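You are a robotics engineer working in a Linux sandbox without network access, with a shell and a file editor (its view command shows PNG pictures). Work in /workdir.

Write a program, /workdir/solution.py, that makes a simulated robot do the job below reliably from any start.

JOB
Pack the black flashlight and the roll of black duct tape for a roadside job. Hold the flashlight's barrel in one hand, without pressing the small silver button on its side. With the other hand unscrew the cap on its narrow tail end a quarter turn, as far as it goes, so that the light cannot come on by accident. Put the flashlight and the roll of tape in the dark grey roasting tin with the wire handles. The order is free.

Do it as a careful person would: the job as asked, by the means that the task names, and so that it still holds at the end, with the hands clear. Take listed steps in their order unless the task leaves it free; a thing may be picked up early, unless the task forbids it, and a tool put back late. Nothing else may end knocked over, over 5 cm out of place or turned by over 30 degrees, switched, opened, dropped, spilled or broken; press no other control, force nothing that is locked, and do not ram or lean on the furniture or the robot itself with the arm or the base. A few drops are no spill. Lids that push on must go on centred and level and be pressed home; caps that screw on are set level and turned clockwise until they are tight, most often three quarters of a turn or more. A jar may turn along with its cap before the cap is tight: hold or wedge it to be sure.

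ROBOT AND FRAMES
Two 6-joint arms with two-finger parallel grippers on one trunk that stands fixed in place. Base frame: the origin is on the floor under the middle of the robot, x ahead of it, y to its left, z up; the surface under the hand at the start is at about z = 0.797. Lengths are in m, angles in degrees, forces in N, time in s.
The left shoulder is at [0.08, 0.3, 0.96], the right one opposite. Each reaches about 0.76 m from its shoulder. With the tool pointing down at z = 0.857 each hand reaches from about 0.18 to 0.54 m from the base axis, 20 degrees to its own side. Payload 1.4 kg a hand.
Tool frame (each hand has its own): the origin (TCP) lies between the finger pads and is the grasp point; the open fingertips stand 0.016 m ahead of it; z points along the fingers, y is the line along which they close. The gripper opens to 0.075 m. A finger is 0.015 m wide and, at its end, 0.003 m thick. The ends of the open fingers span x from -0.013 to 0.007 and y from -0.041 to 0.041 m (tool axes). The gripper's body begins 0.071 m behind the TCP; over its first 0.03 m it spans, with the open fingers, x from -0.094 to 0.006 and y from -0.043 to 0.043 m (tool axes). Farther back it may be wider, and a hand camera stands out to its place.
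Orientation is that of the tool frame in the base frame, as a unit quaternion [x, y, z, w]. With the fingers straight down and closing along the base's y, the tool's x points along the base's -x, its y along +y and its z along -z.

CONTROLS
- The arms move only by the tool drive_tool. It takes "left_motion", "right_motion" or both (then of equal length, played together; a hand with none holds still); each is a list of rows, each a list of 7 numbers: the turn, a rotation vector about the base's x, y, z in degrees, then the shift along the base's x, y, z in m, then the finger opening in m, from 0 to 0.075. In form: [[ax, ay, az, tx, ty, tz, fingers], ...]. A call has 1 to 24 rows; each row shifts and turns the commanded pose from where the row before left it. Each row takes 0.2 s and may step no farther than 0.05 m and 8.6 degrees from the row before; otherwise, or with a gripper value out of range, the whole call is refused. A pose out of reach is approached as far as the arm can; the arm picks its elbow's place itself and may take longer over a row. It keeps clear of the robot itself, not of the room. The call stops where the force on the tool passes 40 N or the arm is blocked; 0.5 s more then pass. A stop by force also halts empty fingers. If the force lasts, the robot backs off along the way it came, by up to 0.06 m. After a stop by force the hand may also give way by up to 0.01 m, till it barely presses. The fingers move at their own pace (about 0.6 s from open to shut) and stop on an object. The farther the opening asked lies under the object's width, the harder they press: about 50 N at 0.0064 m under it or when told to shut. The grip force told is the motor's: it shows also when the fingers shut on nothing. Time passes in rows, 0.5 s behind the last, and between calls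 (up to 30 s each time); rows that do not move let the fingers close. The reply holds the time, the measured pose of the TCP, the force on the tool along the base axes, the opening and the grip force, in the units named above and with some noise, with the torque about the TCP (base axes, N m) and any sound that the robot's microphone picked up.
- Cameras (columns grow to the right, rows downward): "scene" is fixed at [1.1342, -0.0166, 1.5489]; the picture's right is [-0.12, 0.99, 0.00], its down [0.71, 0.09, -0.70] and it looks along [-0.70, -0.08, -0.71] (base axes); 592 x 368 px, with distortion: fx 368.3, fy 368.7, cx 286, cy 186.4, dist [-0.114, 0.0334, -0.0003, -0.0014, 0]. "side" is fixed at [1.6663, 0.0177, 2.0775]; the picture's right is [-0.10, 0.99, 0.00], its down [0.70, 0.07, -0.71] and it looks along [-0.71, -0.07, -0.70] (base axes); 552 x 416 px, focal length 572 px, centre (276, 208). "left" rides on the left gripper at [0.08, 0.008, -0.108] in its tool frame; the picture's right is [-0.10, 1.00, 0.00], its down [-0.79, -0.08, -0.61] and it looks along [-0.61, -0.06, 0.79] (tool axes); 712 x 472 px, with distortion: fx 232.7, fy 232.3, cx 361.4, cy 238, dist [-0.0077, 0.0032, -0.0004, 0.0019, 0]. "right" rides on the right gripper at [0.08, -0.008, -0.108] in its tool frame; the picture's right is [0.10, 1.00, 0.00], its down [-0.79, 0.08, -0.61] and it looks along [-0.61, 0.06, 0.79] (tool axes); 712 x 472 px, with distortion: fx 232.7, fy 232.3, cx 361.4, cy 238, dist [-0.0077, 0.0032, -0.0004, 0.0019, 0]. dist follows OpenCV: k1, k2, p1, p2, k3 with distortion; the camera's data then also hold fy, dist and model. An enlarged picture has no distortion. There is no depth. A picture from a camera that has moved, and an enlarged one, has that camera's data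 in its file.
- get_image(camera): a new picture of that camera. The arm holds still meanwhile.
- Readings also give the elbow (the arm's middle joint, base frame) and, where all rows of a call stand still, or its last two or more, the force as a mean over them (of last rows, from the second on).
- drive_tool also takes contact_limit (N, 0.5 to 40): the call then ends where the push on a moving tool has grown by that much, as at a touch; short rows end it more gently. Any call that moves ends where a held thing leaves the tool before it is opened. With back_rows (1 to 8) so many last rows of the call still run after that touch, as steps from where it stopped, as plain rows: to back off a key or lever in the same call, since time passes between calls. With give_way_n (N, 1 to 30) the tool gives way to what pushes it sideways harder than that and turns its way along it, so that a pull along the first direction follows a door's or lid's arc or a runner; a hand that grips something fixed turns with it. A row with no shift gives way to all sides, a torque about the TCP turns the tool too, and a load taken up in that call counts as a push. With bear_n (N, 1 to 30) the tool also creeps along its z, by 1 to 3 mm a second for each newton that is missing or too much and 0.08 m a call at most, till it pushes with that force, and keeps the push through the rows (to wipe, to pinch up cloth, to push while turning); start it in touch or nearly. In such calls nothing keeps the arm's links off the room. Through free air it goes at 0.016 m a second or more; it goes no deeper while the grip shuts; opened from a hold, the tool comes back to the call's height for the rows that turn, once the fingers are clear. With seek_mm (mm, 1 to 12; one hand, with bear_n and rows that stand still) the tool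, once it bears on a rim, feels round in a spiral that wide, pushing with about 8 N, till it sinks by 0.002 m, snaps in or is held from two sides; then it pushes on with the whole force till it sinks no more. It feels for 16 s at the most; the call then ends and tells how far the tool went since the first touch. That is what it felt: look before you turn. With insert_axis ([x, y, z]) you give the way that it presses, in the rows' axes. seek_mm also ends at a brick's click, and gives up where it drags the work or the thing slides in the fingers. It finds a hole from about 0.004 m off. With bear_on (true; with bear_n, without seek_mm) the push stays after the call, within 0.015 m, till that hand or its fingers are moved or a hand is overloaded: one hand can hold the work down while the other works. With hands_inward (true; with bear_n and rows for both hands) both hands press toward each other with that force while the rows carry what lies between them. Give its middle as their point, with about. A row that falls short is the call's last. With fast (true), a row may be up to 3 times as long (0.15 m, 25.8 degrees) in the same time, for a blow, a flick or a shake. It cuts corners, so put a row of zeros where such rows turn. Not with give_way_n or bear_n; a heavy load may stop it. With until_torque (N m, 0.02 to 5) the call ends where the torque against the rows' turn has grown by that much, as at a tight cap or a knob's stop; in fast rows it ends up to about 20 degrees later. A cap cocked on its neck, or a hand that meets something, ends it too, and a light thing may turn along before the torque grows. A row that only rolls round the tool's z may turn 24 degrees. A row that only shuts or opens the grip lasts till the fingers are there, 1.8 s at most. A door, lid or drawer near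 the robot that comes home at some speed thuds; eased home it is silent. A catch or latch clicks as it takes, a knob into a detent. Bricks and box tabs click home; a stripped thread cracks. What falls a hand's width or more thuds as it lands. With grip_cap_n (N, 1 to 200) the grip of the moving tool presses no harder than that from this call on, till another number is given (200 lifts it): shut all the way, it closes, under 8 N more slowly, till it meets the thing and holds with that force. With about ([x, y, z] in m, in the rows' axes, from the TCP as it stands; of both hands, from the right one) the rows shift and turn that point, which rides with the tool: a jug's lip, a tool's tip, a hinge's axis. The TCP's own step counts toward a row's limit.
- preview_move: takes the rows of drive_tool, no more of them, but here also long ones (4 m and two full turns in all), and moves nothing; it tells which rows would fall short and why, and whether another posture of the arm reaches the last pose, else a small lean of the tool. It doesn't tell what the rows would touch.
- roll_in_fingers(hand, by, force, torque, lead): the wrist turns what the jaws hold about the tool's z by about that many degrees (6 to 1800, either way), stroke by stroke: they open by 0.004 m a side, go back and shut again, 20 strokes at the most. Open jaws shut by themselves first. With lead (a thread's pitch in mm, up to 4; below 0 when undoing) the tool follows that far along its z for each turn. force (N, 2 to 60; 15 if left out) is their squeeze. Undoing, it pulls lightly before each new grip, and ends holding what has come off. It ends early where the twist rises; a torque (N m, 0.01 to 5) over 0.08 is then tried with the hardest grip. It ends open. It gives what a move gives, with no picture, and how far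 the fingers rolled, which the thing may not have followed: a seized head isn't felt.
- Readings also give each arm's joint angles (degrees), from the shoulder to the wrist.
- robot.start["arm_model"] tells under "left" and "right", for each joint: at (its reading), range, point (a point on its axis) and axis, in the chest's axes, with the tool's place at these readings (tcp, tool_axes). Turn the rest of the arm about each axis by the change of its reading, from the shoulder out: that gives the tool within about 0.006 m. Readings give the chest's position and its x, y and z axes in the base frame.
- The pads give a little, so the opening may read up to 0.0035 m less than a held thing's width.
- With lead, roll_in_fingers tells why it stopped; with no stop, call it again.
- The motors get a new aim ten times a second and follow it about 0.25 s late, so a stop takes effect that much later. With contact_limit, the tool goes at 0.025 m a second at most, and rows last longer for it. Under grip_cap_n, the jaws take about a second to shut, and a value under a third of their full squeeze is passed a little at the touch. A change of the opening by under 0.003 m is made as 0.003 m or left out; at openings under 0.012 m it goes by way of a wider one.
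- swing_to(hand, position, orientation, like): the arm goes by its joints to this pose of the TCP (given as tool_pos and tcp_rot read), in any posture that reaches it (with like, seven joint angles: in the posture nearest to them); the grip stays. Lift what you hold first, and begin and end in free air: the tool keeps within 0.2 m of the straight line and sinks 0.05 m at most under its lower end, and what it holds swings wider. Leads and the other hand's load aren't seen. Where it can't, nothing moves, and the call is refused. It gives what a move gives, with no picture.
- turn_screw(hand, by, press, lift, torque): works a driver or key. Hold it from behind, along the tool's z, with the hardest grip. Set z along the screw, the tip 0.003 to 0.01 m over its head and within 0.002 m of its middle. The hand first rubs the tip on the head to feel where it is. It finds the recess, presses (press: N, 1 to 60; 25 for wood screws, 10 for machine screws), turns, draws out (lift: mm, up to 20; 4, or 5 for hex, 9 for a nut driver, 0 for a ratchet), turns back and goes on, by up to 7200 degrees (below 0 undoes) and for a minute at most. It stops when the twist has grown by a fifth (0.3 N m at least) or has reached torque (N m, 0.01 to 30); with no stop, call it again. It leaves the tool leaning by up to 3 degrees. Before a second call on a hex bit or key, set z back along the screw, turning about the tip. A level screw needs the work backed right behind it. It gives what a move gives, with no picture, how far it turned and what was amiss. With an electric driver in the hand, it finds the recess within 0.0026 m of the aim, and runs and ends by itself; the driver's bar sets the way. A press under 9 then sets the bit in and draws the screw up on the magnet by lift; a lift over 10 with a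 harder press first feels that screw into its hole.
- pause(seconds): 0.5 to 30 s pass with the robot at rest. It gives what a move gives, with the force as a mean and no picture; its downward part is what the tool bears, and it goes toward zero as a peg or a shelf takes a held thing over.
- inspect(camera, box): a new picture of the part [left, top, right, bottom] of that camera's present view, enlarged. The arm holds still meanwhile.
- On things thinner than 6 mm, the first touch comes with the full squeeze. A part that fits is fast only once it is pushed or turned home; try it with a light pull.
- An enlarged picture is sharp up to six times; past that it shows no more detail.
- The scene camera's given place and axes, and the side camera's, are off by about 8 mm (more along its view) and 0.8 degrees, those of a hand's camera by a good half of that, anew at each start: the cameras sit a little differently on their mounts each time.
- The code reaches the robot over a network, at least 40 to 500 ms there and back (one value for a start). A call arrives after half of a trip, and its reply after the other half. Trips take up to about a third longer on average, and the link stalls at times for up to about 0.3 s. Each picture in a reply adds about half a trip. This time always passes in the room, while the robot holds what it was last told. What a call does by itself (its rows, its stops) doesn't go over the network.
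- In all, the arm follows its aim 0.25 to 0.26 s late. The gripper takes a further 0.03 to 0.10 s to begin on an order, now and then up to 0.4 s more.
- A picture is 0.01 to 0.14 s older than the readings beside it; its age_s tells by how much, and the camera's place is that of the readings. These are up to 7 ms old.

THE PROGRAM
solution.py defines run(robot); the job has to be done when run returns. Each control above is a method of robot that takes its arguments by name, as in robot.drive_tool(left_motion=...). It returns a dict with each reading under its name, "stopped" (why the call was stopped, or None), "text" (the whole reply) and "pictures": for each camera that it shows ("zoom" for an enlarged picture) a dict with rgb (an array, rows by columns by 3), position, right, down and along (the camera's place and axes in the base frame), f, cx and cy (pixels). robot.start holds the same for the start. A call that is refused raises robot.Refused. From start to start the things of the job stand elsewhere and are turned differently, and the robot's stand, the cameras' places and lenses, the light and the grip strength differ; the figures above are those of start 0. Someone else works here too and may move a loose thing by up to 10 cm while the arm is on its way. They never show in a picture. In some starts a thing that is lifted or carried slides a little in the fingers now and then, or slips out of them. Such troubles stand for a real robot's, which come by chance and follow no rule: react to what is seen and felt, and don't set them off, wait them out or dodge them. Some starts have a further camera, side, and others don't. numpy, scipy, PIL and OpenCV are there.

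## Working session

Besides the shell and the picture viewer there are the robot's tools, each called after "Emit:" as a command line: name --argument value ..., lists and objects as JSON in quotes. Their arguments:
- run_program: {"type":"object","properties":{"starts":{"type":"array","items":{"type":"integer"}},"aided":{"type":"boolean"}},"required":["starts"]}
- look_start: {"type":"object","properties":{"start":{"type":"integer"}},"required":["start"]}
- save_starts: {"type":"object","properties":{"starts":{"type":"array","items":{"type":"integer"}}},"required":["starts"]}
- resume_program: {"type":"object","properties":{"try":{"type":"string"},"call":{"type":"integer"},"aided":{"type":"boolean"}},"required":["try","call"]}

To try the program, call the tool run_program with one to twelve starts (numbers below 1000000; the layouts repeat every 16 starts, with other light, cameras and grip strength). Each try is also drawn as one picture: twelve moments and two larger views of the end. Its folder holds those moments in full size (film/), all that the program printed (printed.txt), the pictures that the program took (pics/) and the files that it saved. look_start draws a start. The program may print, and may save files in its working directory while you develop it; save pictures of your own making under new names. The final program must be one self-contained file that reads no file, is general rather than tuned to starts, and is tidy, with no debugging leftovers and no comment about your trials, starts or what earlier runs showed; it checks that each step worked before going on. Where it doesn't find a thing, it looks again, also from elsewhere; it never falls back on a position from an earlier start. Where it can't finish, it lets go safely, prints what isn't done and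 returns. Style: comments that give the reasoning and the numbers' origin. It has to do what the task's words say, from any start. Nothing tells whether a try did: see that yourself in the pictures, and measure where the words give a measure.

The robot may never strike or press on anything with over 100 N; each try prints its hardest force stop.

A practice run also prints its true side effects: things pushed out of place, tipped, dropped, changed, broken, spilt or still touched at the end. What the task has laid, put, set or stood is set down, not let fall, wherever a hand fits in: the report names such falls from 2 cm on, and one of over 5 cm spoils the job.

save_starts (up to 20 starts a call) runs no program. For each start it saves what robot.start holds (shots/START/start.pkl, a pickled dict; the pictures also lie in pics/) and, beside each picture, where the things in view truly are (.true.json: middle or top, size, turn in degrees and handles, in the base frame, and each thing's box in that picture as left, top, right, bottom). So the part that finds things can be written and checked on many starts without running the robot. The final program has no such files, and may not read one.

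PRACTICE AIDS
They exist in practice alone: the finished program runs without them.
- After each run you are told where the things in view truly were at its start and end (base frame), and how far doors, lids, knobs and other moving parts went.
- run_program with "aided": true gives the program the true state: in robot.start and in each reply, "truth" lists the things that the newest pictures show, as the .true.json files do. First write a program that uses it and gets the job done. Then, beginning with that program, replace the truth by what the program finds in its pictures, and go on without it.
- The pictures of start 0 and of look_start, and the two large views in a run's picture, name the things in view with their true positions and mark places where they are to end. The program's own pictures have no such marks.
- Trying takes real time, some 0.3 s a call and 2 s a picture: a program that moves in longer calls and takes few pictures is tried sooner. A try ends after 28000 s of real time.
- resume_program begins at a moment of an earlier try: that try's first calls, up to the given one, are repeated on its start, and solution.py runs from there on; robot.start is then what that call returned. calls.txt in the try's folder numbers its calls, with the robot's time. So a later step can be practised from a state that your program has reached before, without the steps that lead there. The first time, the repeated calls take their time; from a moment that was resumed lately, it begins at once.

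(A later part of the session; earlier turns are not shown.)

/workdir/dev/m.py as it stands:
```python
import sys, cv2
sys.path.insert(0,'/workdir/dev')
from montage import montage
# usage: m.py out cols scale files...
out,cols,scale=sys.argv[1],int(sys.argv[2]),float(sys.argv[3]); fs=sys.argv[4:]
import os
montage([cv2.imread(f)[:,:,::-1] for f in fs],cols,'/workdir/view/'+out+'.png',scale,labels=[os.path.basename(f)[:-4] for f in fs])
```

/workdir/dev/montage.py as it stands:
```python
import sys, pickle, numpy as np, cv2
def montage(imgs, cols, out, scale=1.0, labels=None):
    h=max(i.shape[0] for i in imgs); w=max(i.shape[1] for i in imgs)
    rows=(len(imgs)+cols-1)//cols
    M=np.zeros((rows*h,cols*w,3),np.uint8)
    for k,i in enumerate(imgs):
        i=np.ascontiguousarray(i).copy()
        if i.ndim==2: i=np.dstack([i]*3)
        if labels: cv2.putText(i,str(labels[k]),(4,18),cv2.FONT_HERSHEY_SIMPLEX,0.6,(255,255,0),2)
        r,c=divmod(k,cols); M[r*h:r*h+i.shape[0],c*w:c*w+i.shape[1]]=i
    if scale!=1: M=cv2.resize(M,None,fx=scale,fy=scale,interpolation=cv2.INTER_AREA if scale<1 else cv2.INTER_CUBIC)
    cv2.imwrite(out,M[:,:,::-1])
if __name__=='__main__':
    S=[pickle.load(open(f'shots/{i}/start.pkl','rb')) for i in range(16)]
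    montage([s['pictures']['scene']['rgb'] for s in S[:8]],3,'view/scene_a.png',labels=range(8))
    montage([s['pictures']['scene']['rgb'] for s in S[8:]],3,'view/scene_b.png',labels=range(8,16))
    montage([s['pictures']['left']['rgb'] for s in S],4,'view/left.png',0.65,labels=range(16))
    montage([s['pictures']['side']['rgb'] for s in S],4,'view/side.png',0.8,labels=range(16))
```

View /workdir/view/a.png

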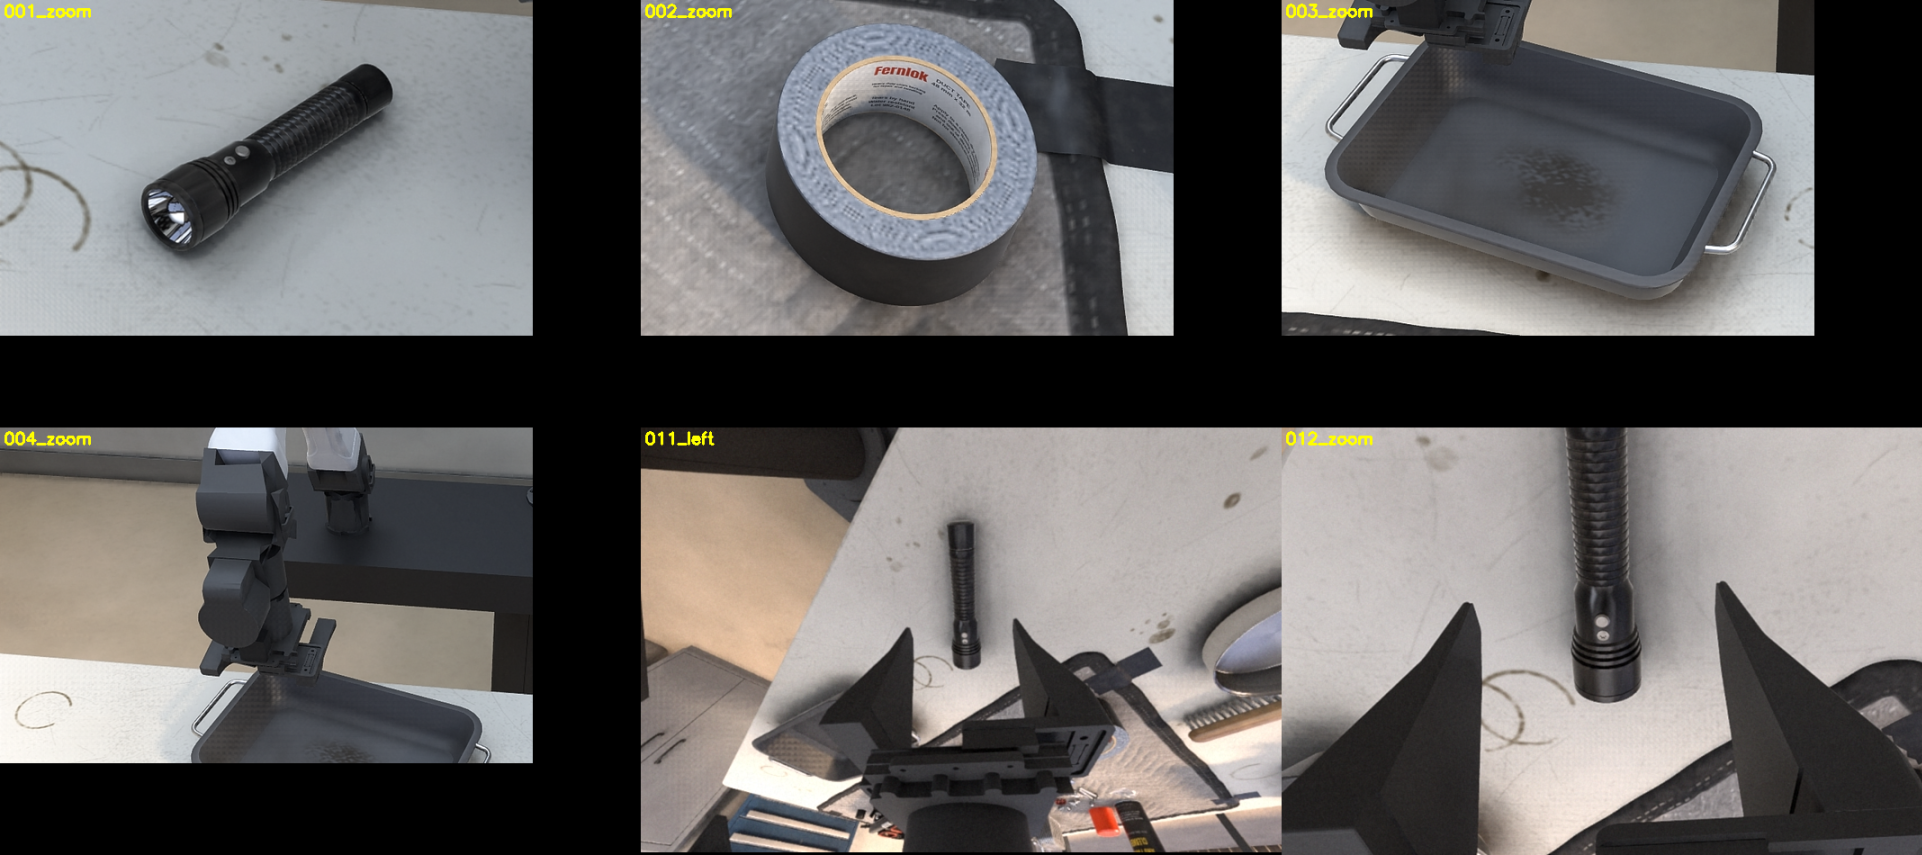

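```bash
cd /workdir; cat > dev/kin.py <<'E'
import numpy as np
from scipy.spatial.transform import Rotation as Rot
X,Y,Z=np.eye(3)
def unit(v):
    v=np.asarray(v,float); return v/np.linalg.norm(v)
def turn(axis,deg):
    return Rot.from_rotvec(unit(axis)*np.radians(deg)).as_matrix()
def wrap(d): return (d+180.0)%360.0-180.0
class Kin:
    def __init__(s,model,chest):
        pt=np.array(model['point'])+chest; ax=np.array(model['axis']); at=model['at']
        R=np.array(model['tool_axes']).T; tcp=np.array(model['tcp'])+chest
        s.base=pt[0][:2]; s.sh_out=np.linalg.norm(pt[1][:2]-s.base); s.sh_z=pt[1][2]
        s.upper=np.linalg.norm(pt[3]-pt[1]); s.fore=np.linalg.norm(pt[4]-pt[3])
        f=pt[4]-pt[3]
        s.bend=at[1]+at[3]-np.degrees(np.arctan2(np.hypot(*f[:2]),f[2]))
        z=unit(R[:,2])
        w=pt[6]+z*np.dot(pt[5]-pt[6],z)
        s.link=np.linalg.norm(w-pt[4]); s.off=R.T@(tcp-w)
        s.range=np.array(model['range'])[[0,1,3,4,5,6]]
        s.mirror=-np.sign(ax[0][2])
    def ik(s,p,R):
        w=p-R@s.off
        d=w[:2]-s.base; head=np.arctan2(d[1],d[0])
        fw=np.array([np.cos(head),np.sin(head),0]); lf=np.array([-fw[1],fw[0],0])
        z=R[:,2]
        pitch=np.arctan2(z@fw,z[2])%(2*np.pi)
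        yaw=np.degrees(np.arcsin(np.clip(z@lf,-1,1)))
        x0=fw*np.cos(pitch)-Z*np.sin(pitch)
        roll=np.degrees(np.arctan2(np.cross(x0,R[:,0])@z,x0@R[:,0]))
        r=np.hypot(*d)-s.sh_out-s.link*np.sin(pitch); h=w[2]-s.sh_z-s.link*np.cos(pitch)
        L=np.hypot(r,h)
        c=(L*L-s.upper**2-s.fore**2)/(2*s.upper*s.fore)
        el=np.arccos(np.clip(c,-1,1))
        q2=np.degrees(np.arctan2(r,h)-np.arctan2(s.fore*np.sin(el),s.upper+s.fore*np.cos(el)))
        q3=np.degrees(el)+s.bend
        q=np.array([-s.mirror*np.degrees(head),q2,q3,np.degrees(pitch)-q2-q3,90+s.mirror*yaw,-s.mirror*roll])
        return q, s.upper+s.fore-L
if __name__=='__main__':
    import pickle
    np.set_printoptions(precision=4,suppress=True)
    s=pickle.load(open('/workdir/shots/0/start.pkl','rb'))
    log=pickle.load(open('/workdir/runs/002_start0/log.pkl','rb'))
    for h in('left','right'):
        k=Kin(s['arm_model'][h],np.array(s['chest position'])); print(vars(k))
        for r in [s]+[r for t,r in log if 'time' in r]:
            print(k.ik(np.array(r[h+'_tool_pos']),Rot.from_quat(r[h+'_tcp_rot']).as_matrix()), r[h+'_joint angles'])
E
python3 dev/kin.py
python3 - <<'E'
import pickle,numpy as np
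from scipy.spatial.transform import Rotation as Rot
np.set_printoptions(precision=4,suppress=True)
for i in range(16):
    s=pickle.load(open(f'/workdir/shots/{i}/start.pkl','rb'))
    o=[]
    for h in('left','right'):
        p=s['pictures'][h]; R=Rot.from_quat(s[h+'_tcp_rot']).as_matrix()
        o+= [R.T@(p['position']-s[h+'_tool_pos']), R.T@p['along'], p['f'],p['cx'],p['cy'],p['dist'][0]]
    print(i,*o)
E
```

```text
{'base': array([0.0599, 0.3   ]), 'sh_out': np.float64(0.020000249998437525), 'sh_z': np.float64(0.9601), 'upper': np.float64(0.26403615282760046), 'fore': np.float64(0.2522684879250676), 'bend': np.float64(13.7581794333218), 'link': np.float64(0.07397660899725973), 'off': array([0.044 , 0.    , 0.1663]), 'range': array([[-148.,  173.],
       [ -88.,  118.],
       [   2.,  175.],
       [ -88.,   88.],
       [   2.,  178.],
       [-118.,  118.]]), 'mirror': np.float64(1.0)}
(array([-0.3451, 26.5159, 93.2558, 59.8866, 89.6542, -0.3441]), np.float64(0.11926991070646742)) [-0.4, 26.6, 0.0, 93.1, 60.0, 89.6, -0.4]
(array([-0.298 , 25.0497, 75.9901, 79.6496, 89.6598, -0.3   ]), np.float64(0.07424239115600972)) [-0.3, 25.1, 0.0, 75.9, 79.7, 89.6, -0.3]
(array([ 22.0365,  45.1175,  58.0742,  76.4675,  89.4253, -22.6286]), np.float64(0.03810987765803586)) [22.0, 45.0, 0.0, 58.2, 76.4, 89.4, -22.7]
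{'base': array([ 0.0599, -0.3   ]), 'sh_out': np.float64(0.020000000000000004), 'sh_z': np.float64(0.9601), 'upper': np.float64(0.2639479494142738), 'fore': np.float64(0.2522533052310712), 'bend': np.float64(13.780769801440925), 'link': np.float64(0.07397922725681796), 'off': array([0.044 , 0.    , 0.1663]), 'range': array([[-148.,  173.],
       [ -88.,  118.],
       [   2.,  175.],
       [ -88.,   88.],
       [   2.,  178.],
       [-118.,  118.]]), 'mirror': np.float64(-1.0)}
(array([-0.1482, 26.7249, 93.3287, 59.6009, 90.4571, -0.2641]), np.float64(0.11939179808148992)) [-0.2, 26.8, 0.0, 93.2, 59.7, 90.4, -0.3]
(array([-0.2104, 25.1078, 76.6395, 78.8244, 90.3459, -0.2087]), np.float64(0.0756928522627523)) [-0.2, 25.1, 0.0, 76.6, 78.9, 90.4, -0.2]
(array([-0.1224, 25.0628, 76.5908, 78.9182, 90.3456, -0.2352]), np.float64(0.07557865498223637)) [-0.1, 25.1, 0.0, 76.5, 79.0, 90.4, -0.2]
0 [ 0.0789  0.0067 -0.1071] [-0.6079 -0.0606  0.7917] 232.7 361.4 238.0 -0.0077 [ 0.0797 -0.0081 -0.1078] [-0.6079  0.0601  0.7917] 232.7 361.4 238.0 -0.0077
1 [ 0.0797  0.0095 -0.1071] [-0.6102 -0.06    0.7899] 232.7 361.4 238.0 -0.0077 [ 0.0795 -0.0074 -0.1075] [-0.6095  0.0605  0.7905] 232.7 361.4 238.0 -0.0077
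2 [ 0.0812  0.007  -0.1074] [-0.608  -0.059   0.7917] 232.7 361.4 238.0 -0.0077 [ 0.0799 -0.0077 -0.1076] [-0.6082  0.0588  0.7917] 232.7 361.4 238.0 -0.0077
3 [ 0.0779  0.0072 -0.1073] [-0.6083 -0.06    0.7915] 232.7 361.4 238.0 -0.0077 [ 0.0798 -0.0085 -0.108 ] [-0.6088  0.0601  0.791 ] 232.7 361.4 238.0 -0.0077
4 [ 0.0814  0.0089 -0.1067] [-0.6104 -0.0597  0.79  ] 232.7 361.4 238.0 -0.0077 [ 0.0801 -0.0073 -0.1077] [-0.6103  0.0583  0.7901] 232.7 361.4 238.0 -0.0077
5 [ 0.0814  0.0084 -0.1072] [-0.6089 -0.0614  0.7909] 232.7 361.4 238.0 -0.0077 [ 0.0802 -0.0074 -0.1079] [-0.6088  0.0598  0.791 ] 232.7 361.4 238.0 -0.0077
6 [ 0.0781  0.0074 -0.1073] [-0.6099 -0.06    0.7902] 232.7 361.4 238.0 -0.0077 [ 0.0772 -0.0077 -0.1046] [-0.6096  0.0599  0.7905] 232.7 361.4 238.0 -0.0077
7 [ 0.0795  0.0098 -0.1073] [-0.6071 -0.0595  0.7923] 232.7 361.4 238.0 -0.0077 [ 0.0795 -0.0076 -0.1077] [-0.6079  0.0598  0.7917] 232.7 361.4 238.0 -0.0077
8 [ 0.0812  0.0073 -0.1073] [-0.6083 -0.0598  0.7914] 232.7 361.4 238.0 -0.0077 [ 0.0801 -0.0075 -0.1078] [-0.6089  0.0595  0.791 ] 232.7 361.4 238.0 -0.0077
9 [ 0.0784  0.0091 -0.1073] [-0.6103 -0.0613  0.7898] 232.7 361.4 238.0 -0.0077 [ 0.0796 -0.0082 -0.1075] [-0.6111  0.0616  0.7891] 232.7 361.4 238.0 -0.0077
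10 [ 0.0794  0.0088 -0.1069] [-0.6103 -0.0592  0.7899] 232.7 361.4 238.0 -0.0077 [ 0.0796 -0.0076 -0.1078] [-0.6082  0.0589  0.7916] 232.7 361.4 238.0 -0.0077
11 [ 0.0788  0.0092 -0.1072] [-0.6096 -0.0605  0.7904] 232.7 361.4 238.0 -0.0077 [ 0.0797 -0.0078 -0.1077] [-0.6107  0.0596  0.7896] 232.7 361.4 238.0 -0.0077
12 [ 0.0808  0.0065 -0.1069] [-0.6085 -0.0614  0.7911] 232.7 361.4 238.0 -0.0077 [ 0.0802 -0.0077 -0.1079] [-0.6087  0.0597  0.7911] 232.7 361.4 238.0 -0.0077
13 [ 0.081   0.0075 -0.1073] [-0.6104 -0.0594  0.7899] 232.7 361.4 238.0 -0.0077 [ 0.0801 -0.0076 -0.1076] [-0.6099  0.0583  0.7903] 232.7 361.4 238.0 -0.0077
14 [ 0.0806  0.0062 -0.1074] [-0.6091 -0.06    0.7908] 232.7 361.4 238.0 -0.0077 [ 0.0798 -0.008  -0.1078] [-0.6094  0.0593  0.7906] 232.7 361.4 238.0 -0.0077
15 [ 0.0809  0.0066 -0.1072] [-0.6084 -0.0595  0.7913] 232.7 361.4 238.0 -0.0077 [ 0.0801 -0.008  -0.1077] [-0.6091  0.0594  0.7909] 232.7 361.4 238.0 -0.0077
```

```bash
cd /workdir; cat > dev/exp_head.py <<'E'
import pickle
np.set_printoptions(precision=4,suppress=True,linewidth=200)
class Rig:
    def __init__(s,robot):
        s.r=robot; s.last=robot.start; s.log=[]; s.open={'left':0.075,'right':0.075}
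    def pose(s,h):
        return np.array(s.last[h+'_tool_pos']),Rot.from_quat(s.last[h+'_tcp_rot']).as_matrix()
    def drive(s,**k):
        r=s.r.drive_tool(**k); s.last=r; return r
    def rows(s,h,p,R,step=0.04,deg=8,opening=None):
        p0,R0=s.pose(h); d=np.array(p)-p0; w=np.degrees(Rot.from_matrix(R@R0.T).as_rotvec())
        n=int(max(1,np.ceil(np.linalg.norm(d)/step),np.ceil(np.linalg.norm(w)/deg)))
        if opening is not None: s.open[h]=opening
        return [list(w/n)+list(d/n)+[s.open[h]]]*n
    def go(s,h,p,R,step=0.04,deg=8,opening=None,**k):
        rows=s.rows(h,p,R,step,deg,opening)
        for i in range(0,len(rows),24): r=s.drive(**{h+'_motion':rows[i:i+24]},**k)
        s.show(h,'go',p,R); return r
    def show(s,h,tag,p=None,R=None):
        r=s.last; p1,R1=s.pose(h)
        e='' if p is None else f'err {(p1-p)*1000} {np.degrees(Rot.from_matrix(R1@R.T).as_rotvec()).round(1)}'
        print(tag,h,r['time'],p1,e,'q',r[h+'_joint angles'],'F',r[h+'_wrist_force'],'T',r[h+'_ft_torque'],'w',r[h+'_gripper_width'],r[h+'_finger_force'],r['stopped'])
    def pic(s,cam,tag,box=None):
        r=s.r.get_image(camera=cam) if box is None else s.r.inspect(camera=cam,box=box)
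        p=r['pictures'][cam if box is None else 'zoom']
        s.log.append(dict(tag=tag,cam=cam,pic=p,truth=r.get('truth'),read={k:v for k,v in s.last.items() if k not in('pictures','truth','text')}))
        return p
    def save(s): pickle.dump(s.log,open('log.pkl','wb'))
def tool(az,tilt=0,roll=0):
    """fingers down, tilted forward by tilt toward azimuth az, then rolled about tool z"""
    return turn(Z,az)@turn(Y,-tilt)@np.diag([-1.,1,-1])@turn(Z,roll)
def truth(robot):
    return {t['name']:t for t in robot.start['truth']}
E
cat > dev/build.sh <<'E'
#!/bin/bash
# build.sh exp.py : experiment = kinematics + helpers + exp
cd /workdir; (sed '/^if __name__/,$d' dev/kin.py; cat dev/exp_head.py; cat "$1") > solution.py
E
chmod +x dev/build.sh
cat > dev/e1.py <<'E'
def run(robot):
    g=Rig(robot); h='left'; T=truth(robot)
    g.show(h,'start')
    for i in range(3):
        g.drive(left_motion=[[0,0,0,0,0,0,0.075]]); g.show(h,'zero')
    for i in range(8):
        g.drive(left_motion=[[0,0,0,0.001,0,0,0.075]]); g.show(h,'+x1')
    for i in range(8):
        g.drive(left_motion=[[0,0,0,0,0,0.002,0.075]]); g.show(h,'+z2')
    for i in range(6):
        g.drive(left_motion=[[0,0,0,0,-0.002,0,0.075]]); g.show(h,'-y2')
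    for i in range(4):
        g.drive(left_motion=[[0,0,1,0,0,0,0.075]]); g.show(h,'+rz1')
    g.go('right',[0.25,-0.55,1.05],tool(-50))
    g.go('left',[0.25,0.55,1.05],tool(50))
    g.pic('scene','parked')
    for n in('flashlight','duct tape roll','roasting tin'):
        b=np.array(T[n]['box'],float); c=(b[:2]+b[2:])/2; w=max((b[2]-b[0])/2+12,49); hh=max((b[3]-b[1])/2+12,31)
        g.pic('scene',n,[int(max(0,c[0]-w)),int(max(0,c[1]-hh)),int(min(592,c[0]+w)),int(min(368,c[1]+hh))])
    f=np.array(T['flashlight']['centre']); a=np.array([0.707,-0.707,0]); p=f-0.025*a
    for z in(1.0,0.93,0.88,0.85):
        g.go(h,[p[0],p[1],z],tool(-45)); g.pic(h,'fl%g'%z)
    for i in range(4):
        g.drive(left_motion=[[0,0,0,0,0,-0.005,0.075]]*4,contact_limit=6); g.show(h,'down')
        if g.last['stopped']: break
    print(g.last['text']); g.pic(h,'touch')
    g.drive(left_motion=[[0,0,0,0,0,0,0.075]]*3); g.show(h,'zero')
    for i in range(5):
        g.drive(left_motion=[[0,0,0,0,0,0.001,0.075]]); g.show(h,'+z1')
    g.drive(left_motion=[[0,0,0,0,0,0,0.0]]); g.show(h,'shut'); g.open[h]=0
    print(g.last['text']); g.pic(h,'shut')
    g.go(h,[p[0],p[1],0.87],tool(-45)); g.pic(h,'lifted')
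    g.save()
E
dev/build.sh dev/e1.py
```

```text
(no output)
```

Emit:
run_program --starts '[12]' --aided true

```text
start 12: the program crashed; ended at 30 s after 32 calls; force stops 0; side effects: none; picture: runs/003_start12/film.png
truly, at the start (base frame, m): flashlight middle [0.522, 0.238, 0.814], turned 45.0 degrees; lockout tail cap middle [0.466, 0.294, 0.81], turned to -0.0 degrees (shut 0.0, open 90.0); roasting tin middle [0.521, -0.101, 0.822], turned -179.0 degrees; duct tape roll middle [0.72, 0.15, 0.824], turned -90.0 degrees; flashlight button middle [0.535, 0.225, 0.831], slid to -0.0 (shut 0.0, open 0.002); near second captive bolt middle [0.784, -0.368, 0.842], slid to -0.0 (shut 0.0, open 0.01); near left captive bolt middle [0.792, -0.227, 0.847], slid to -0.0 (shut 0.0, open 0.01); steel parts dish middle [0.79, 0.46, 0.818], turned -90.0 degrees; port gasket middle [0.831, -0.288, 0.869], turned -90.0 degrees; near third captive bolt middle [0.8, -0.47, 0.842], slid to -0.0 (shut 0.0, open 0.01)
truly, at the end (base frame, m): flashlight middle [0.522, 0.238, 0.814], turned 45.0 degrees; lockout tail cap middle [0.466, 0.294, 0.81], turned to -0.0 degrees (shut 0.0, open 90.0); roasting tin middle [0.521, -0.101, 0.822], turned -179.0 degrees; duct tape roll middle [0.72, 0.15, 0.824], turned -90.0 degrees; flashlight button middle [0.535, 0.225, 0.831], slid to -0.0 (shut 0.0, open 0.002)
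truly, parts that move: lockout tail cap turns from 0 (shut) to 90 (open) degrees: -0 at the start, -0 to -0 on the way, -0 at the end; flashlight button slides from 0 (shut) to 2 (open) mm: -0 at the start, -0 to -0 on the way, -0 at the end; near second captive bolt slides from 0 (shut) to 10 (open) mm: -0 at the start, -0 to -0 on the way, -0 at the end; near left captive bolt slides from 0 (shut) to 10 (open) mm: -0 at the start, -0 to -0 on the way, -0 at the end; near third captive bolt slides from 0 (shut) to 10 (open) mm: -0 at the start, -0 to -0 on the way, -0 at the end
075 0.0 None
+z2 left 15.5 [0.4048 0.2966 0.8963]  q [0.4, 27.8, 0.0, 89.0, 63.2, 89.5, -0.3] F [-2.3, 0.5, -1.4] T [0.02, -0.03, 0.0] w 0.075 0.1 None
+z2 left 16.4 [0.4048 0.2965 0.8977]  q [0.4, 27.8, 0.0, 88.7, 63.6, 89.5, -0.3] F [-2.2, 0.4, -2.1] T [0.0, -0.05, 0.02] w 0.075 0.2 None
-y2 left 17.3 [0.4047 0.2956 0.8982]  q [0.5, 27.8, 0.0, 88.6, 63.7, 89.5, -0.2] F [-2.1, 1.4, -1.2] T [0.0, -0.05, -0.01] w 0.075 0.0 None
-y2 left 18.2 [0.4049 0.2946 0.8981]  q [0.7, 27.8, 0.0, 88.6, 63.7, 89.5, -0.1] F [0.1, 0.0, -1.3] T [-0.01, 0.0, 0.0] w 0.075 0.1 None
-y2 left 19.0 [0.4048 0.2931 0.8982]  q [0.9, 27.8, 0.0, 88.6, 63.7, 89.5, 0.1] F [-2.3, 0.2, -1.5] T [0.0, -0.01, -0.06] w 0.075 0.1 None
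-y2 left 19.9 [0.405  0.2914 0.8984]  q [1.2, 27.8, 0.0, 88.6, 63.7, 89.5, 0.4] F [-2.6, 0.7, -0.7] T [0.0, -0.02, -0.06] w 0.075 0.1 None
-y2 left 20.8 [0.4048 0.2886 0.8984]  q [1.6, 27.8, 0.0, 88.5, 63.7, 89.5, 0.8] F [-1.7, 1.2, -1.2] T [-0.04, -0.04, -0.02] w 0.075 0.0 None
-y2 left 21.6 [0.405  0.2868 0.8985]  q [1.8, 27.8, 0.0, 88.5, 63.7, 89.5, 1.1] F [-2.8, 0.6, -1.5] T [0.0, -0.02, -0.07] w 0.075 0.1 None
+rz1 left 22.5 [0.4048 0.2867 0.8994]  q [1.7, 27.8, 0.0, 88.3, 64.1, 89.5, 1.9] F [-3.7, 0.6, -1.0] T [0.0, -0.02, -0.02] w 0.075 0.1 None
+rz1 left 23.4 [0.4046 0.2854 0.8996]  q [1.8, 27.8, 0.0, 88.2, 64.1, 89.5, 3.0] F [-5.3, 1.3, -1.4] T [0.0, -0.03, -0.08] w 0.075 0.1 None
+rz1 left 24.2 [0.4052 0.2849 0.8993]  q [1.8, 27.8, 0.0, 88.3, 63.9, 89.5, 3.9] F [-4.7, 0.0, -0.5] T [0.04, -0.07, -0.07] w 0.075 0.0 None
+rz1 left 25.1 [0.4054 0.2856 0.8992]  q [1.6, 27.8, 0.0, 88.4, 63.8, 89.5, 4.6] F [-0.3, -0.3, -0.6] T [0.01, 0.01, -0.01] w 0.075 0.0 None
go right 27.3 [ 0.2712 -0.5124  1.0243] err [ 21.2  37.6 -25.7] [-0.6 -0.2  7.4] q [-44.6, 16.3, 0.0, 75.7, 87.4, 90.3, -2.0] F [-5.4, 4.3, -4.8] T [-0.07, -0.06, 0.03] w 0.075 0.0 None
go left 29.6 [0.2745 0.505  1.0252] err [ 24.5 -45.  -24.8] [ 0.4 -0.2 -7.1] q [-43.5, 15.8, 0.0, 76.1, 87.7, 90.1, -0.7] F [-3.7, -5.0, -4.7] T [0.06, -0.01, -0.05] w 0.075 0.1 None
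Traceback (most recent call last):
  File "solution.py", line 89, in run
    b=np.array(T[n]['box'],float); c=(b[:2]+b[2:])/2; w=max((b[2]-b[0])/2+12,49); hh=max((b[3]-b[1])/2+12,31)
               ~~~~^^^^^^^
KeyError: 'box'
```

```bash
cd /workdir; head -20 runs/003_start12/printed.txt | cut -c1-170; python3 - <<'E'
import re
s=open('dev/e1.py').read()
i=s.index("    for i in range(3):"); j=s.index("    g.go('right',[0.25")
s=s[:i]+s[j:]
s=s.replace("g.go('right',[0.25,-0.55,1.05],tool(-50))","g.go('right',[0.28,-0.55,1.0],tool(-50,10))").replace("g.go('left',[0.25,0.55,1.05],tool(50))","g.go('left',[0.28,0.55,1.0],tool(50,10))")
s=s.replace("    g.pic('scene','parked')\n","    g.pic('scene','parked'); T={t['name']:t for t in g.log[-1]['truth']}\n")
s=s.replace("(1.0,0.93,0.88,0.85)","(0.95,0.91,0.88,0.85)")
s=s.replace("        b=np.array(T[n]['box'],float);","        sp=g.log[0]['pic']; v=np.array(T[n]['centre'])-sp['position']; d=v@sp['along']; c=np.array([v@sp['right'],v@sp['down']])/d*sp['f']+[sp['cx'],sp['cy']]; e=max(T[n]['size'])*0.5*sp['f']/d; b=np.r_[c-e,c+e];")
open('dev/e1.py','w').write(s)
E
dev/build.sh dev/e1.py
```

```text
start left 0.0 [0.3979 0.297  0.8854]  q [0.3, 26.7, 0.0, 93.2, 59.9, 89.6, -0.3] F [-0.4, 0.1, 0.0] T [-0.02, 0.0, 0.0] w 0.075 0.2 None
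zero left 0.8 [0.398  0.2967 0.8854]  q [0.4, 26.7, 0.0, 93.2, 59.9, 89.5, -0.3] F [0.1, -0.2, -0.3] T [0.02, -0.02, 0.0] w 0.075 0.0 None
zero left 1.7 [0.398  0.2967 0.8854]  q [0.4, 26.7, 0.0, 93.2, 59.9, 89.5, -0.3] F [1.0, 0.1, 0.5] T [0.03, 0.01, 0.04] w 0.075 0.1 None
zero left 2.6 [0.398  0.2967 0.8854]  q [0.4, 26.7, 0.0, 93.2, 59.9, 89.5, -0.3] F [-0.2, 0.2, 1.0] T [-0.02, -0.01, -0.03] w 0.075 0.0 None
+x1 left 3.4 [0.3979 0.297  0.8854]  q [0.3, 26.7, 0.0, 93.2, 59.9, 89.5, -0.3] F [-1.4, -0.4, -0.8] T [0.01, -0.02, 0.01] w 0.075 0.0 None
+x1 left 4.3 [0.3982 0.2968 0.8855]  q [0.4, 26.7, 0.0, 93.1, 59.9, 89.5, -0.3] F [-4.6, 0.0, -1.1] T [-0.01, 0.01, 0.01] w 0.075 0.0 None
+x1 left 5.2 [0.4001 0.2966 0.8866]  q [0.4, 26.8, 0.0, 92.7, 60.0, 89.5, -0.3] F [-4.8, 0.3, -0.8] T [-0.01, -0.03, 0.0] w 0.075 0.0 None
+x1 left 6.0 [0.4011 0.2966 0.8872]  q [0.4, 26.9, 0.0, 92.4, 60.0, 89.5, -0.3] F [-4.5, -1.0, -0.1] T [-0.02, -0.11, 0.0] w 0.075 0.0 None
+x1 left 6.9 [0.4019 0.2975 0.8864]  q [0.3, 27.1, 0.0, 92.2, 60.1, 89.5, -0.3] F [-6.6, -0.1, -1.1] T [0.0, -0.07, 0.06] w 0.075 0.0 None
+x1 left 7.7 [0.4037 0.2969 0.8867]  q [0.3, 27.4, 0.0, 91.7, 60.2, 89.5, -0.3] F [-4.1, -0.9, -0.7] T [0.05, -0.04, 0.0] w 0.075 0.0 None
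+x1 left 8.6 [0.4046 0.2968 0.8871]  q [0.4, 27.6, 0.0, 91.3, 60.4, 89.5, -0.3] F [-4.6, -0.7, -0.3] T [0.04, -0.06, -0.01] w 0.075 0.1 None
+x1 left 9.5 [0.405  0.2964 0.8862]  q [0.4, 27.9, 0.0, 91.2, 60.4, 89.5, -0.3] F [-3.4, -0.3, -0.1] T [-0.02, -0.03, 0.0] w 0.075 0.2 None
+z2 left 10.3 [0.4048 0.296  0.8876]  q [0.5, 27.9, 0.0, 90.9, 60.9, 89.5, -0.3] F [-7.7, -0.1, -1.5] T [0.02, -0.05, -0.03] w 0.075 0.1 None
+z2 left 11.2 [0.4051 0.2968 0.8896]  q [0.4, 27.9, 0.0, 90.4, 61.3, 89.5, -0.3] F [-6.0, 0.0, -2.1] T [0.05, -0.08, 0.01] w 0.075 0.0 None
+z2 left 12.1 [0.4056 0.2969 0.8913]  q [0.4, 27.8, 0.0, 90.0, 61.7, 89.5, -0.3] F [-2.9, 0.0, 0.5] T [0.01, -0.03, 0.0] w 0.075 0.0 None
+z2 left 13.0 [0.4046 0.2964 0.8916]  q [0.4, 27.8, 0.0, 90.0, 62.0, 89.5, -0.3] F [-2.8, -0.2, -1.0] T [0.0, -0.03, -0.02] w 0.075 0.0 None
+z2 left 13.8 [0.4047 0.2964 0.8935]  q [0.4, 27.8, 0.0, 89.7, 62.4, 89.5, -0.3] F [-3.4, -1.1, -3.4] T [-0.01, -0.06, 0.0] w 0.075 0.0 None
+z2 left 14.7 [0.4047 0.2965 0.8949]  q [0.4, 27.8, 0.0, 89.3, 62.9, 89.5, -0.3] F [-2.2, 0.6, -1.2] T [-0.02, -0.06, -0.01] w 0.075 0.0 None
+z2 left 15.5 [0.4048 0.2966 0.8963]  q [0.4, 27.8, 0.0, 89.0, 63.2, 89.5, -0.3] F [-2.3, 0.5, -1.4] T [0.02, -0.03, 0.0] w 0.075 0.1 None
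+z2 left 16.4 [0.4048 0.2965 0.8977]  q [0.4, 27.8, 0.0, 88.7, 63.6, 89.5, -0.3] F [-2.2, 0.4, -2.1] T [0.0, -0.05, 0.02] w 0.075 0.2 None
```

Emit:
run_program --starts '[12]' --aided true

```text
start 12: the program ran to its end; ended at 23 s after 26 calls; force stops 0; side effects: none; picture: runs/004_start12/film.png
truly, at the start (base frame, m): flashlight middle [0.522, 0.238, 0.814], turned 45.0 degrees; lockout tail cap middle [0.466, 0.294, 0.81], turned to -0.0 degrees (shut 0.0, open 90.0); roasting tin middle [0.521, -0.101, 0.822], turned -179.0 degrees; duct tape roll middle [0.72, 0.15, 0.824], turned -90.0 degrees; flashlight button middle [0.535, 0.225, 0.831], slid to -0.0 (shut 0.0, open 0.002); near second captive bolt middle [0.784, -0.368, 0.842], slid to -0.0 (shut 0.0, open 0.01); near left captive bolt middle [0.792, -0.227, 0.847], slid to -0.0 (shut 0.0, open 0.01); steel parts dish middle [0.79, 0.46, 0.818], turned -90.0 degrees; port gasket middle [0.831, -0.288, 0.869], turned -90.0 degrees; near third captive bolt middle [0.8, -0.47, 0.842], slid to -0.0 (shut 0.0, open 0.01)
truly, at the end (base frame, m): flashlight middle [0.523, 0.238, 0.814], turned 44.0 degrees; lockout tail cap middle [0.466, 0.295, 0.81], turned to 0.0 degrees (shut 0.0, open 90.0); roasting tin middle [0.521, -0.101, 0.822], turned -179.0 degrees; duct tape roll middle [0.72, 0.15, 0.824], turned -90.0 degrees; steel parts dish middle [0.79, 0.46, 0.818], turned -90.0 degrees; trim clip tool middle [0.836, 0.048, 0.813], turned -90.0 degrees
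truly, parts that move: lockout tail cap turns from 0 (shut) to 90 (open) degrees: -0 at the start, -0 to -0 on the way, 0 at the end; flashlight button slides from 0 (shut) to 2 (open) mm: -0 at the start, -0 to -0 on the way, -0 at the end; near second captive bolt slides from 0 (shut) to 10 (open) mm: -0 at the start, -0 to -0 on the way, -0 at the end; near left captive bolt slides from 0 (shut) to 10 (open) mm: -0 at the start, -0 to -0 on the way, -0 at the end; near third captive bolt slides from 0 (shut) to 10 (open) mm: -0 at the start, -0 to -0 on the way, -0 at the end
th: 0.075
right_finger_force: 0.1
right_joint angles: [-48.5, 13.4, 0.0, 83.8, 72.4, 90.6, 1.2]
right_elbow: [0.1142, -0.361, 1.2171]
left joints allow a turn about the tool's z of: [80.0, -160.0]
chest position: [-0.0001, -0.0001, 0.9599]
chest axes: [[1.0, 0.0, 0.0], [0.0, 1.0, 0.0], [0.0, 0.0, 1.0]]
stopped in row 4 (left hand): the force on the tool changed by as much as was asked; the commanded pose now lies on the row's line, as far along as the tool got
zero left 15.8 [0.5046 0.2554 0.8336]  q [9.1, 53.7, 0.0, 59.8, 66.5, 90.0, -36.2] F [-1.3, 0.9, 0.7] T [-0.01, 0.0, 0.03] w 0.075 0.1 None
+z1 left 16.7 [0.5043 0.2551 0.8337]  q [9.1, 53.7, 0.0, 59.8, 66.6, 90.0, -36.2] F [-3.9, 0.9, -1.8] T [0.01, -0.01, 0.0] w 0.075 0.1 None
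+z1 left 17.6 [0.5041 0.2552 0.8339]  q [9.1, 53.7, 0.0, 59.8, 66.6, 90.0, -36.2] F [-1.9, 0.3, -0.4] T [-0.02, -0.03, 0.01] w 0.075 0.1 None
+z1 left 18.4 [0.5037 0.2554 0.8344]  q [9.1, 53.6, 0.0, 59.7, 66.8, 90.0, -36.2] F [-2.6, 0.9, -1.2] T [-0.02, -0.05, -0.01] w 0.075 0.2 None
+z1 left 19.3 [0.5038 0.255  0.8354]  q [9.1, 53.6, 0.0, 59.4, 67.1, 90.0, -36.2] F [-3.6, 0.6, -0.9] T [-0.01, -0.03, -0.02] w 0.075 0.0 None
+z1 left 20.1 [0.5034 0.2552 0.8357]  q [9.1, 53.6, 0.0, 59.4, 67.2, 90.0, -36.2] F [-1.2, -0.7, -2.0] T [-0.02, -0.03, 0.01] w 0.075 0.0 None
shut left 21.6 [0.5057 0.2555 0.8431]  q [9.1, 53.2, 0.0, 58.5, 68.0, 90.1, -36.4] F [1.9, -0.6, 1.1] T [0.0, 0.04, 0.01] w 0.0 42.1 None
time: 21.6
left_tool_pos: [0.5057, 0.2555, 0.8431]
left_tcp_rot: [0.387, 0.922, 0.002, 0.003]
left_wrist_force: [1.9, -0.6, 1.1]
left_mean force: [2.22, -0.34, 0.6]
left_ft_torque: [0.0, 0.04, 0.01]
left_gripper_width: 0.0
left_finger_force: 42.1
left_joint angles: [9.1, 53.2, 0.0, 58.5, 68.0, 90.1, -36.4]
left_elbow: [0.2881, 0.263, 1.1181]
right_tool_pos: [0.2794, -0.5491, 1.0015]
right_tcp_rot: [0.419, 0.904, -0.04, 0.081]
right_wrist_force: [0.3, 0.1, 0.5]
right_mean force: [-0.02, 0.3, -0.01]
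right_ft_torque: [0.0, -0.01, 0.01]
right_gripper_width: 0.075
right_finger_force: 0.0
right_joint angles: [-48.5, 13.4, 0.0, 83.8, 72.4, 90.6, 1.2]
right_elbow: [0.1142, -0.361, 1.2171]
left joints allow a turn about the tool's z of: [80.0, -160.0]
chest position: [-0.0001, -0.0001, 0.9599]
chest axes: [[1.0, 0.0, 0.0], [0.0, 1.0, 0.0], [0.0, 0.0, 1.0]]
go left 22.8 [0.5006 0.2557 0.859 ] err [ -3.725   0.025 -11.   ] [ 0.1  1.2 -0.2] q [9.1, 53.0, 0.0, 55.5, 72.6, 90.0, -36.1] F [-7.6, 1.2, -2.2] T [0.01, -0.04, -0.01] w 0.0 42.4 None
```

```bash
cd /workdir; grep -E "^(go|down)" runs/004_start12/printed.txt | cut -c1-230; ls runs/004_start12/pics/*.png | xargs -n1 basename | tr '\n' ' '; P=runs/004_start12/pics; python3 dev/m.py a 3 0.85 $(ls $P/*_left.png | tail -6)
```

```text
go right 2.2 [ 0.2794 -0.5484  1.0009] err [-0.6  1.6  0.9] [-0.4  0.1  0.2] q [-48.4, 13.4, 0.0, 83.9, 72.4, 90.5, 1.2] F [-4.2, 3.7, -3.8] T [-0.08, -0.01, 0.07] w 0.075 0.0 None
go left 4.5 [0.2777 0.55   1.0005] err [-2.3  0.   0.5] [ 0.5  0.3 -0.1] q [-48.7, 13.4, 0.0, 84.0, 72.3, 90.7, 1.1] F [1.6, -0.5, 1.0] T [0.05, 0.05, 0.03] w 0.075 0.1 None
go left 8.5 [0.4865 0.2814 0.9551] err [-17.825  25.725   5.1  ] [-0.1 -1.7  8.7] q [5.6, 46.3, 0.0, 45.1, 87.0, 90.1, -30.7] F [-3.7, -0.5, -1.6] T [-0.03, -0.04, 0.04] w 0.075 0.0 None
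go left 9.8 [0.5024 0.2565 0.9103] err [-1.925  0.825  0.3  ] [0.2 0.7 0.2] q [8.9, 53.5, 0.0, 42.7, 84.5, 90.0, -35.9] F [-12.5, 1.9, -2.9] T [0.01, -0.08, 0.05] w 0.075 0.1 None
go left 10.9 [0.5054 0.2551 0.8744] err [ 1.075 -0.575 -5.6  ] [-0.   0.5 -0.2] q [9.0, 53.5, 0.0, 50.8, 76.2, 89.9, -36.2] F [12.3, -1.9, -1.3] T [0.09, 0.05, 0.03] w 0.075 0.1 None
go left 12.0 [0.503  0.2553 0.8478] err [-1.325 -0.375 -2.2  ] [ 0.2  0.7 -0.3] q [9.1, 53.5, 0.0, 56.9, 70.3, 90.0, -36.2] F [11.1, -2.1, -0.1] T [-0.02, 0.08, 0.0] w 0.075 0.1 None
down left 14.2 [0.5046 0.2554 0.8336]  q [9.1, 53.7, 0.0, 59.8, 66.5, 90.0, -36.2] F [0.7, 0.1, 0.4] T [0.0, -0.01, 0.02] w 0.075 0.2 stopped in row 4 (left hand): the force on the tool changed by as much as was asked; the command
go left 22.8 [0.5006 0.2557 0.859 ] err [ -3.725   0.025 -11.   ] [ 0.1  1.2 -0.2] q [9.1, 53.0, 0.0, 55.5, 72.6, 90.0, -36.1] F [-7.6, 1.2, -2.2] T [0.01, -0.04, -0.01] w 0.0 42.4 None
000_left.png 000_right.png 000_scene.png 000_side.png 003_scene.png 004_zoom.png 005_zoom.png 006_zoom.png 008_left.png 011_left.png 013_left.png 015_left.png 017_left.png 027_left.png 029_left.png 
```

View /workdir/view/a.png

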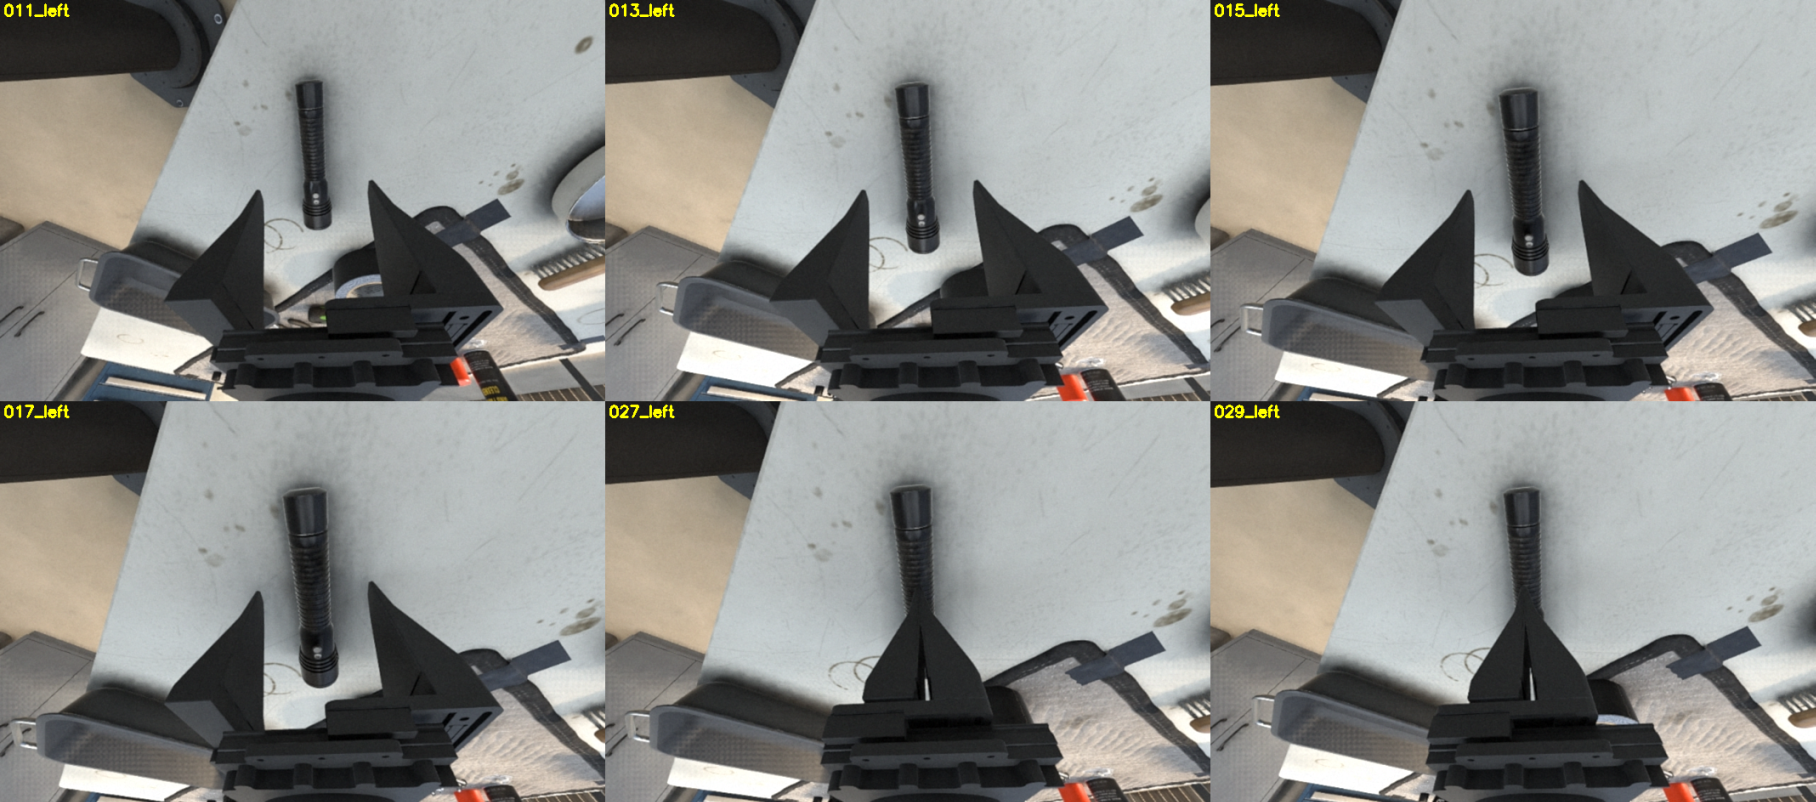

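```bash
cd /workdir; cat > dev/cam.py <<'E'
import numpy as np, cv2
def project(pic,P):
    v=np.asarray(P,float)-pic['position']
    d=v@pic['along']; x=v@pic['right']/d; y=v@pic['down']/d
    if 'dist' in pic:
        k1,k2,p1,p2,k3=pic['dist']; r2=x*x+y*y; g=1+r2*(k1+r2*(k2+r2*k3))
        x,y=x*g+2*p1*x*y+p2*(r2+2*x*x), y*g+p1*(r2+2*y*y)+2*p2*x*y
    return np.stack([pic['f']*x+pic['cx'],pic.get('fy',pic['f'])*y+pic['cy']],-1)
def sample(pic,P):
    uv=project(pic,P).astype(np.float32)
    return cv2.remap(pic['rgb'],uv[...,0],uv[...,1],cv2.INTER_CUBIC)
E
cat > dev/meas.py <<'E'
import sys; sys.path.insert(0,'dev')
from cam import *; from kin import *; from montage import montage
import pickle
L=pickle.load(open('runs/004_start12/log.pkl','rb')); L0=dict(pickle.load(open('runs/002_start0/log.pkl','rb')))
outs=[]
for pic,c in((L[1]['pic'],[0.522,0.238,0.814]),(L0['z1']['pictures']['zoom'],[0.472,0.138,0.814])):
    c=np.array(c); a=unit([0.707,-0.707,0.047]); v=unit(c-pic['position']); n=unit(np.cross(a,v))
    s,t=np.meshgrid(np.arange(-0.125,0.105,0.000125),np.arange(-0.04,0.04,0.000125))
    im=sample(pic,c+s[...,None]*a+t[...,None]*n)
    im=(255*(im/255.)**0.6).astype(np.uint8)
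    for k in range(-120,105,10):
        x=int((k/1000+0.125)/0.000125); cv2.line(im,(x,0),(x,25),(255,0,0),1); cv2.putText(im,str(k),(x-15,45),0,0.5,(255,0,0),1)
    outs.append(im)
    g=cv2.cvtColor(im,cv2.COLOR_RGB2GRAY).astype(float); g=cv2.GaussianBlur(g,(0,0),2)
    row=[]
    for k in range(-110,90,4):
        col=g[60:,int((k/1000+0.125)/0.000125)]; d=np.gradient(col); dark=np.where(col<110)[0]
        if len(dark)<20: continue
        a0=dark[0];a1=dark[-1]
        i0=max(a0-15,0)+np.argmin(d[max(a0-15,0):a0+15]); i1=a1-15+np.argmax(d[a1-15:a1+15])
        row.append(f'{k}:{(i1-i0)*0.125:.1f}')
    print(' '.join(row))
montage(outs,1,'view/a.png',0.9)
E
python3 dev/meas.py
```

```text
-90:15.5 -86:24.5 -82:29.9 -78:27.8 -74:26.4 -70:28.9 -66:28.8 -62:26.0 -58:27.2 -54:27.1 -50:28.4 -46:28.9 -42:27.1 -38:27.2 -34:27.6 -30:28.1 -26:28.5 -22:27.4 -18:30.1 -14:30.0 -10:28.9 -6:29.2 -2:29.4 2:29.2 6:29.8 10:31.5 14:32.2 18:32.4 22:33.0 26:34.1 30:34.2 34:35.2 38:38.8 42:40.2 46:40.5 50:40.9 54:41.0 58:39.5 62:37.8 66:36.0
-110:9.8 -106:20.9 -102:24.9 -98:25.1 -94:25.0 -90:30.9 -86:28.8 -82:29.8 -78:29.4 -74:30.1 -70:30.9 -66:30.9 -62:30.8 -58:30.0 -54:29.6 -50:28.9 -46:30.2 -42:30.2 -38:30.0 -34:30.4 -30:29.0 -26:30.0 -22:30.4 -18:29.8 -14:29.2 -10:29.1 -6:27.8 -2:27.8 2:27.9 6:29.9 10:32.8 14:32.5 18:34.5 22:33.6 26:33.6 30:35.1 34:38.2 38:38.0 42:38.1 46:39.9 50:40.4 54:42.0 58:39.2 62:38.1 66:31.5 70:10.4
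```

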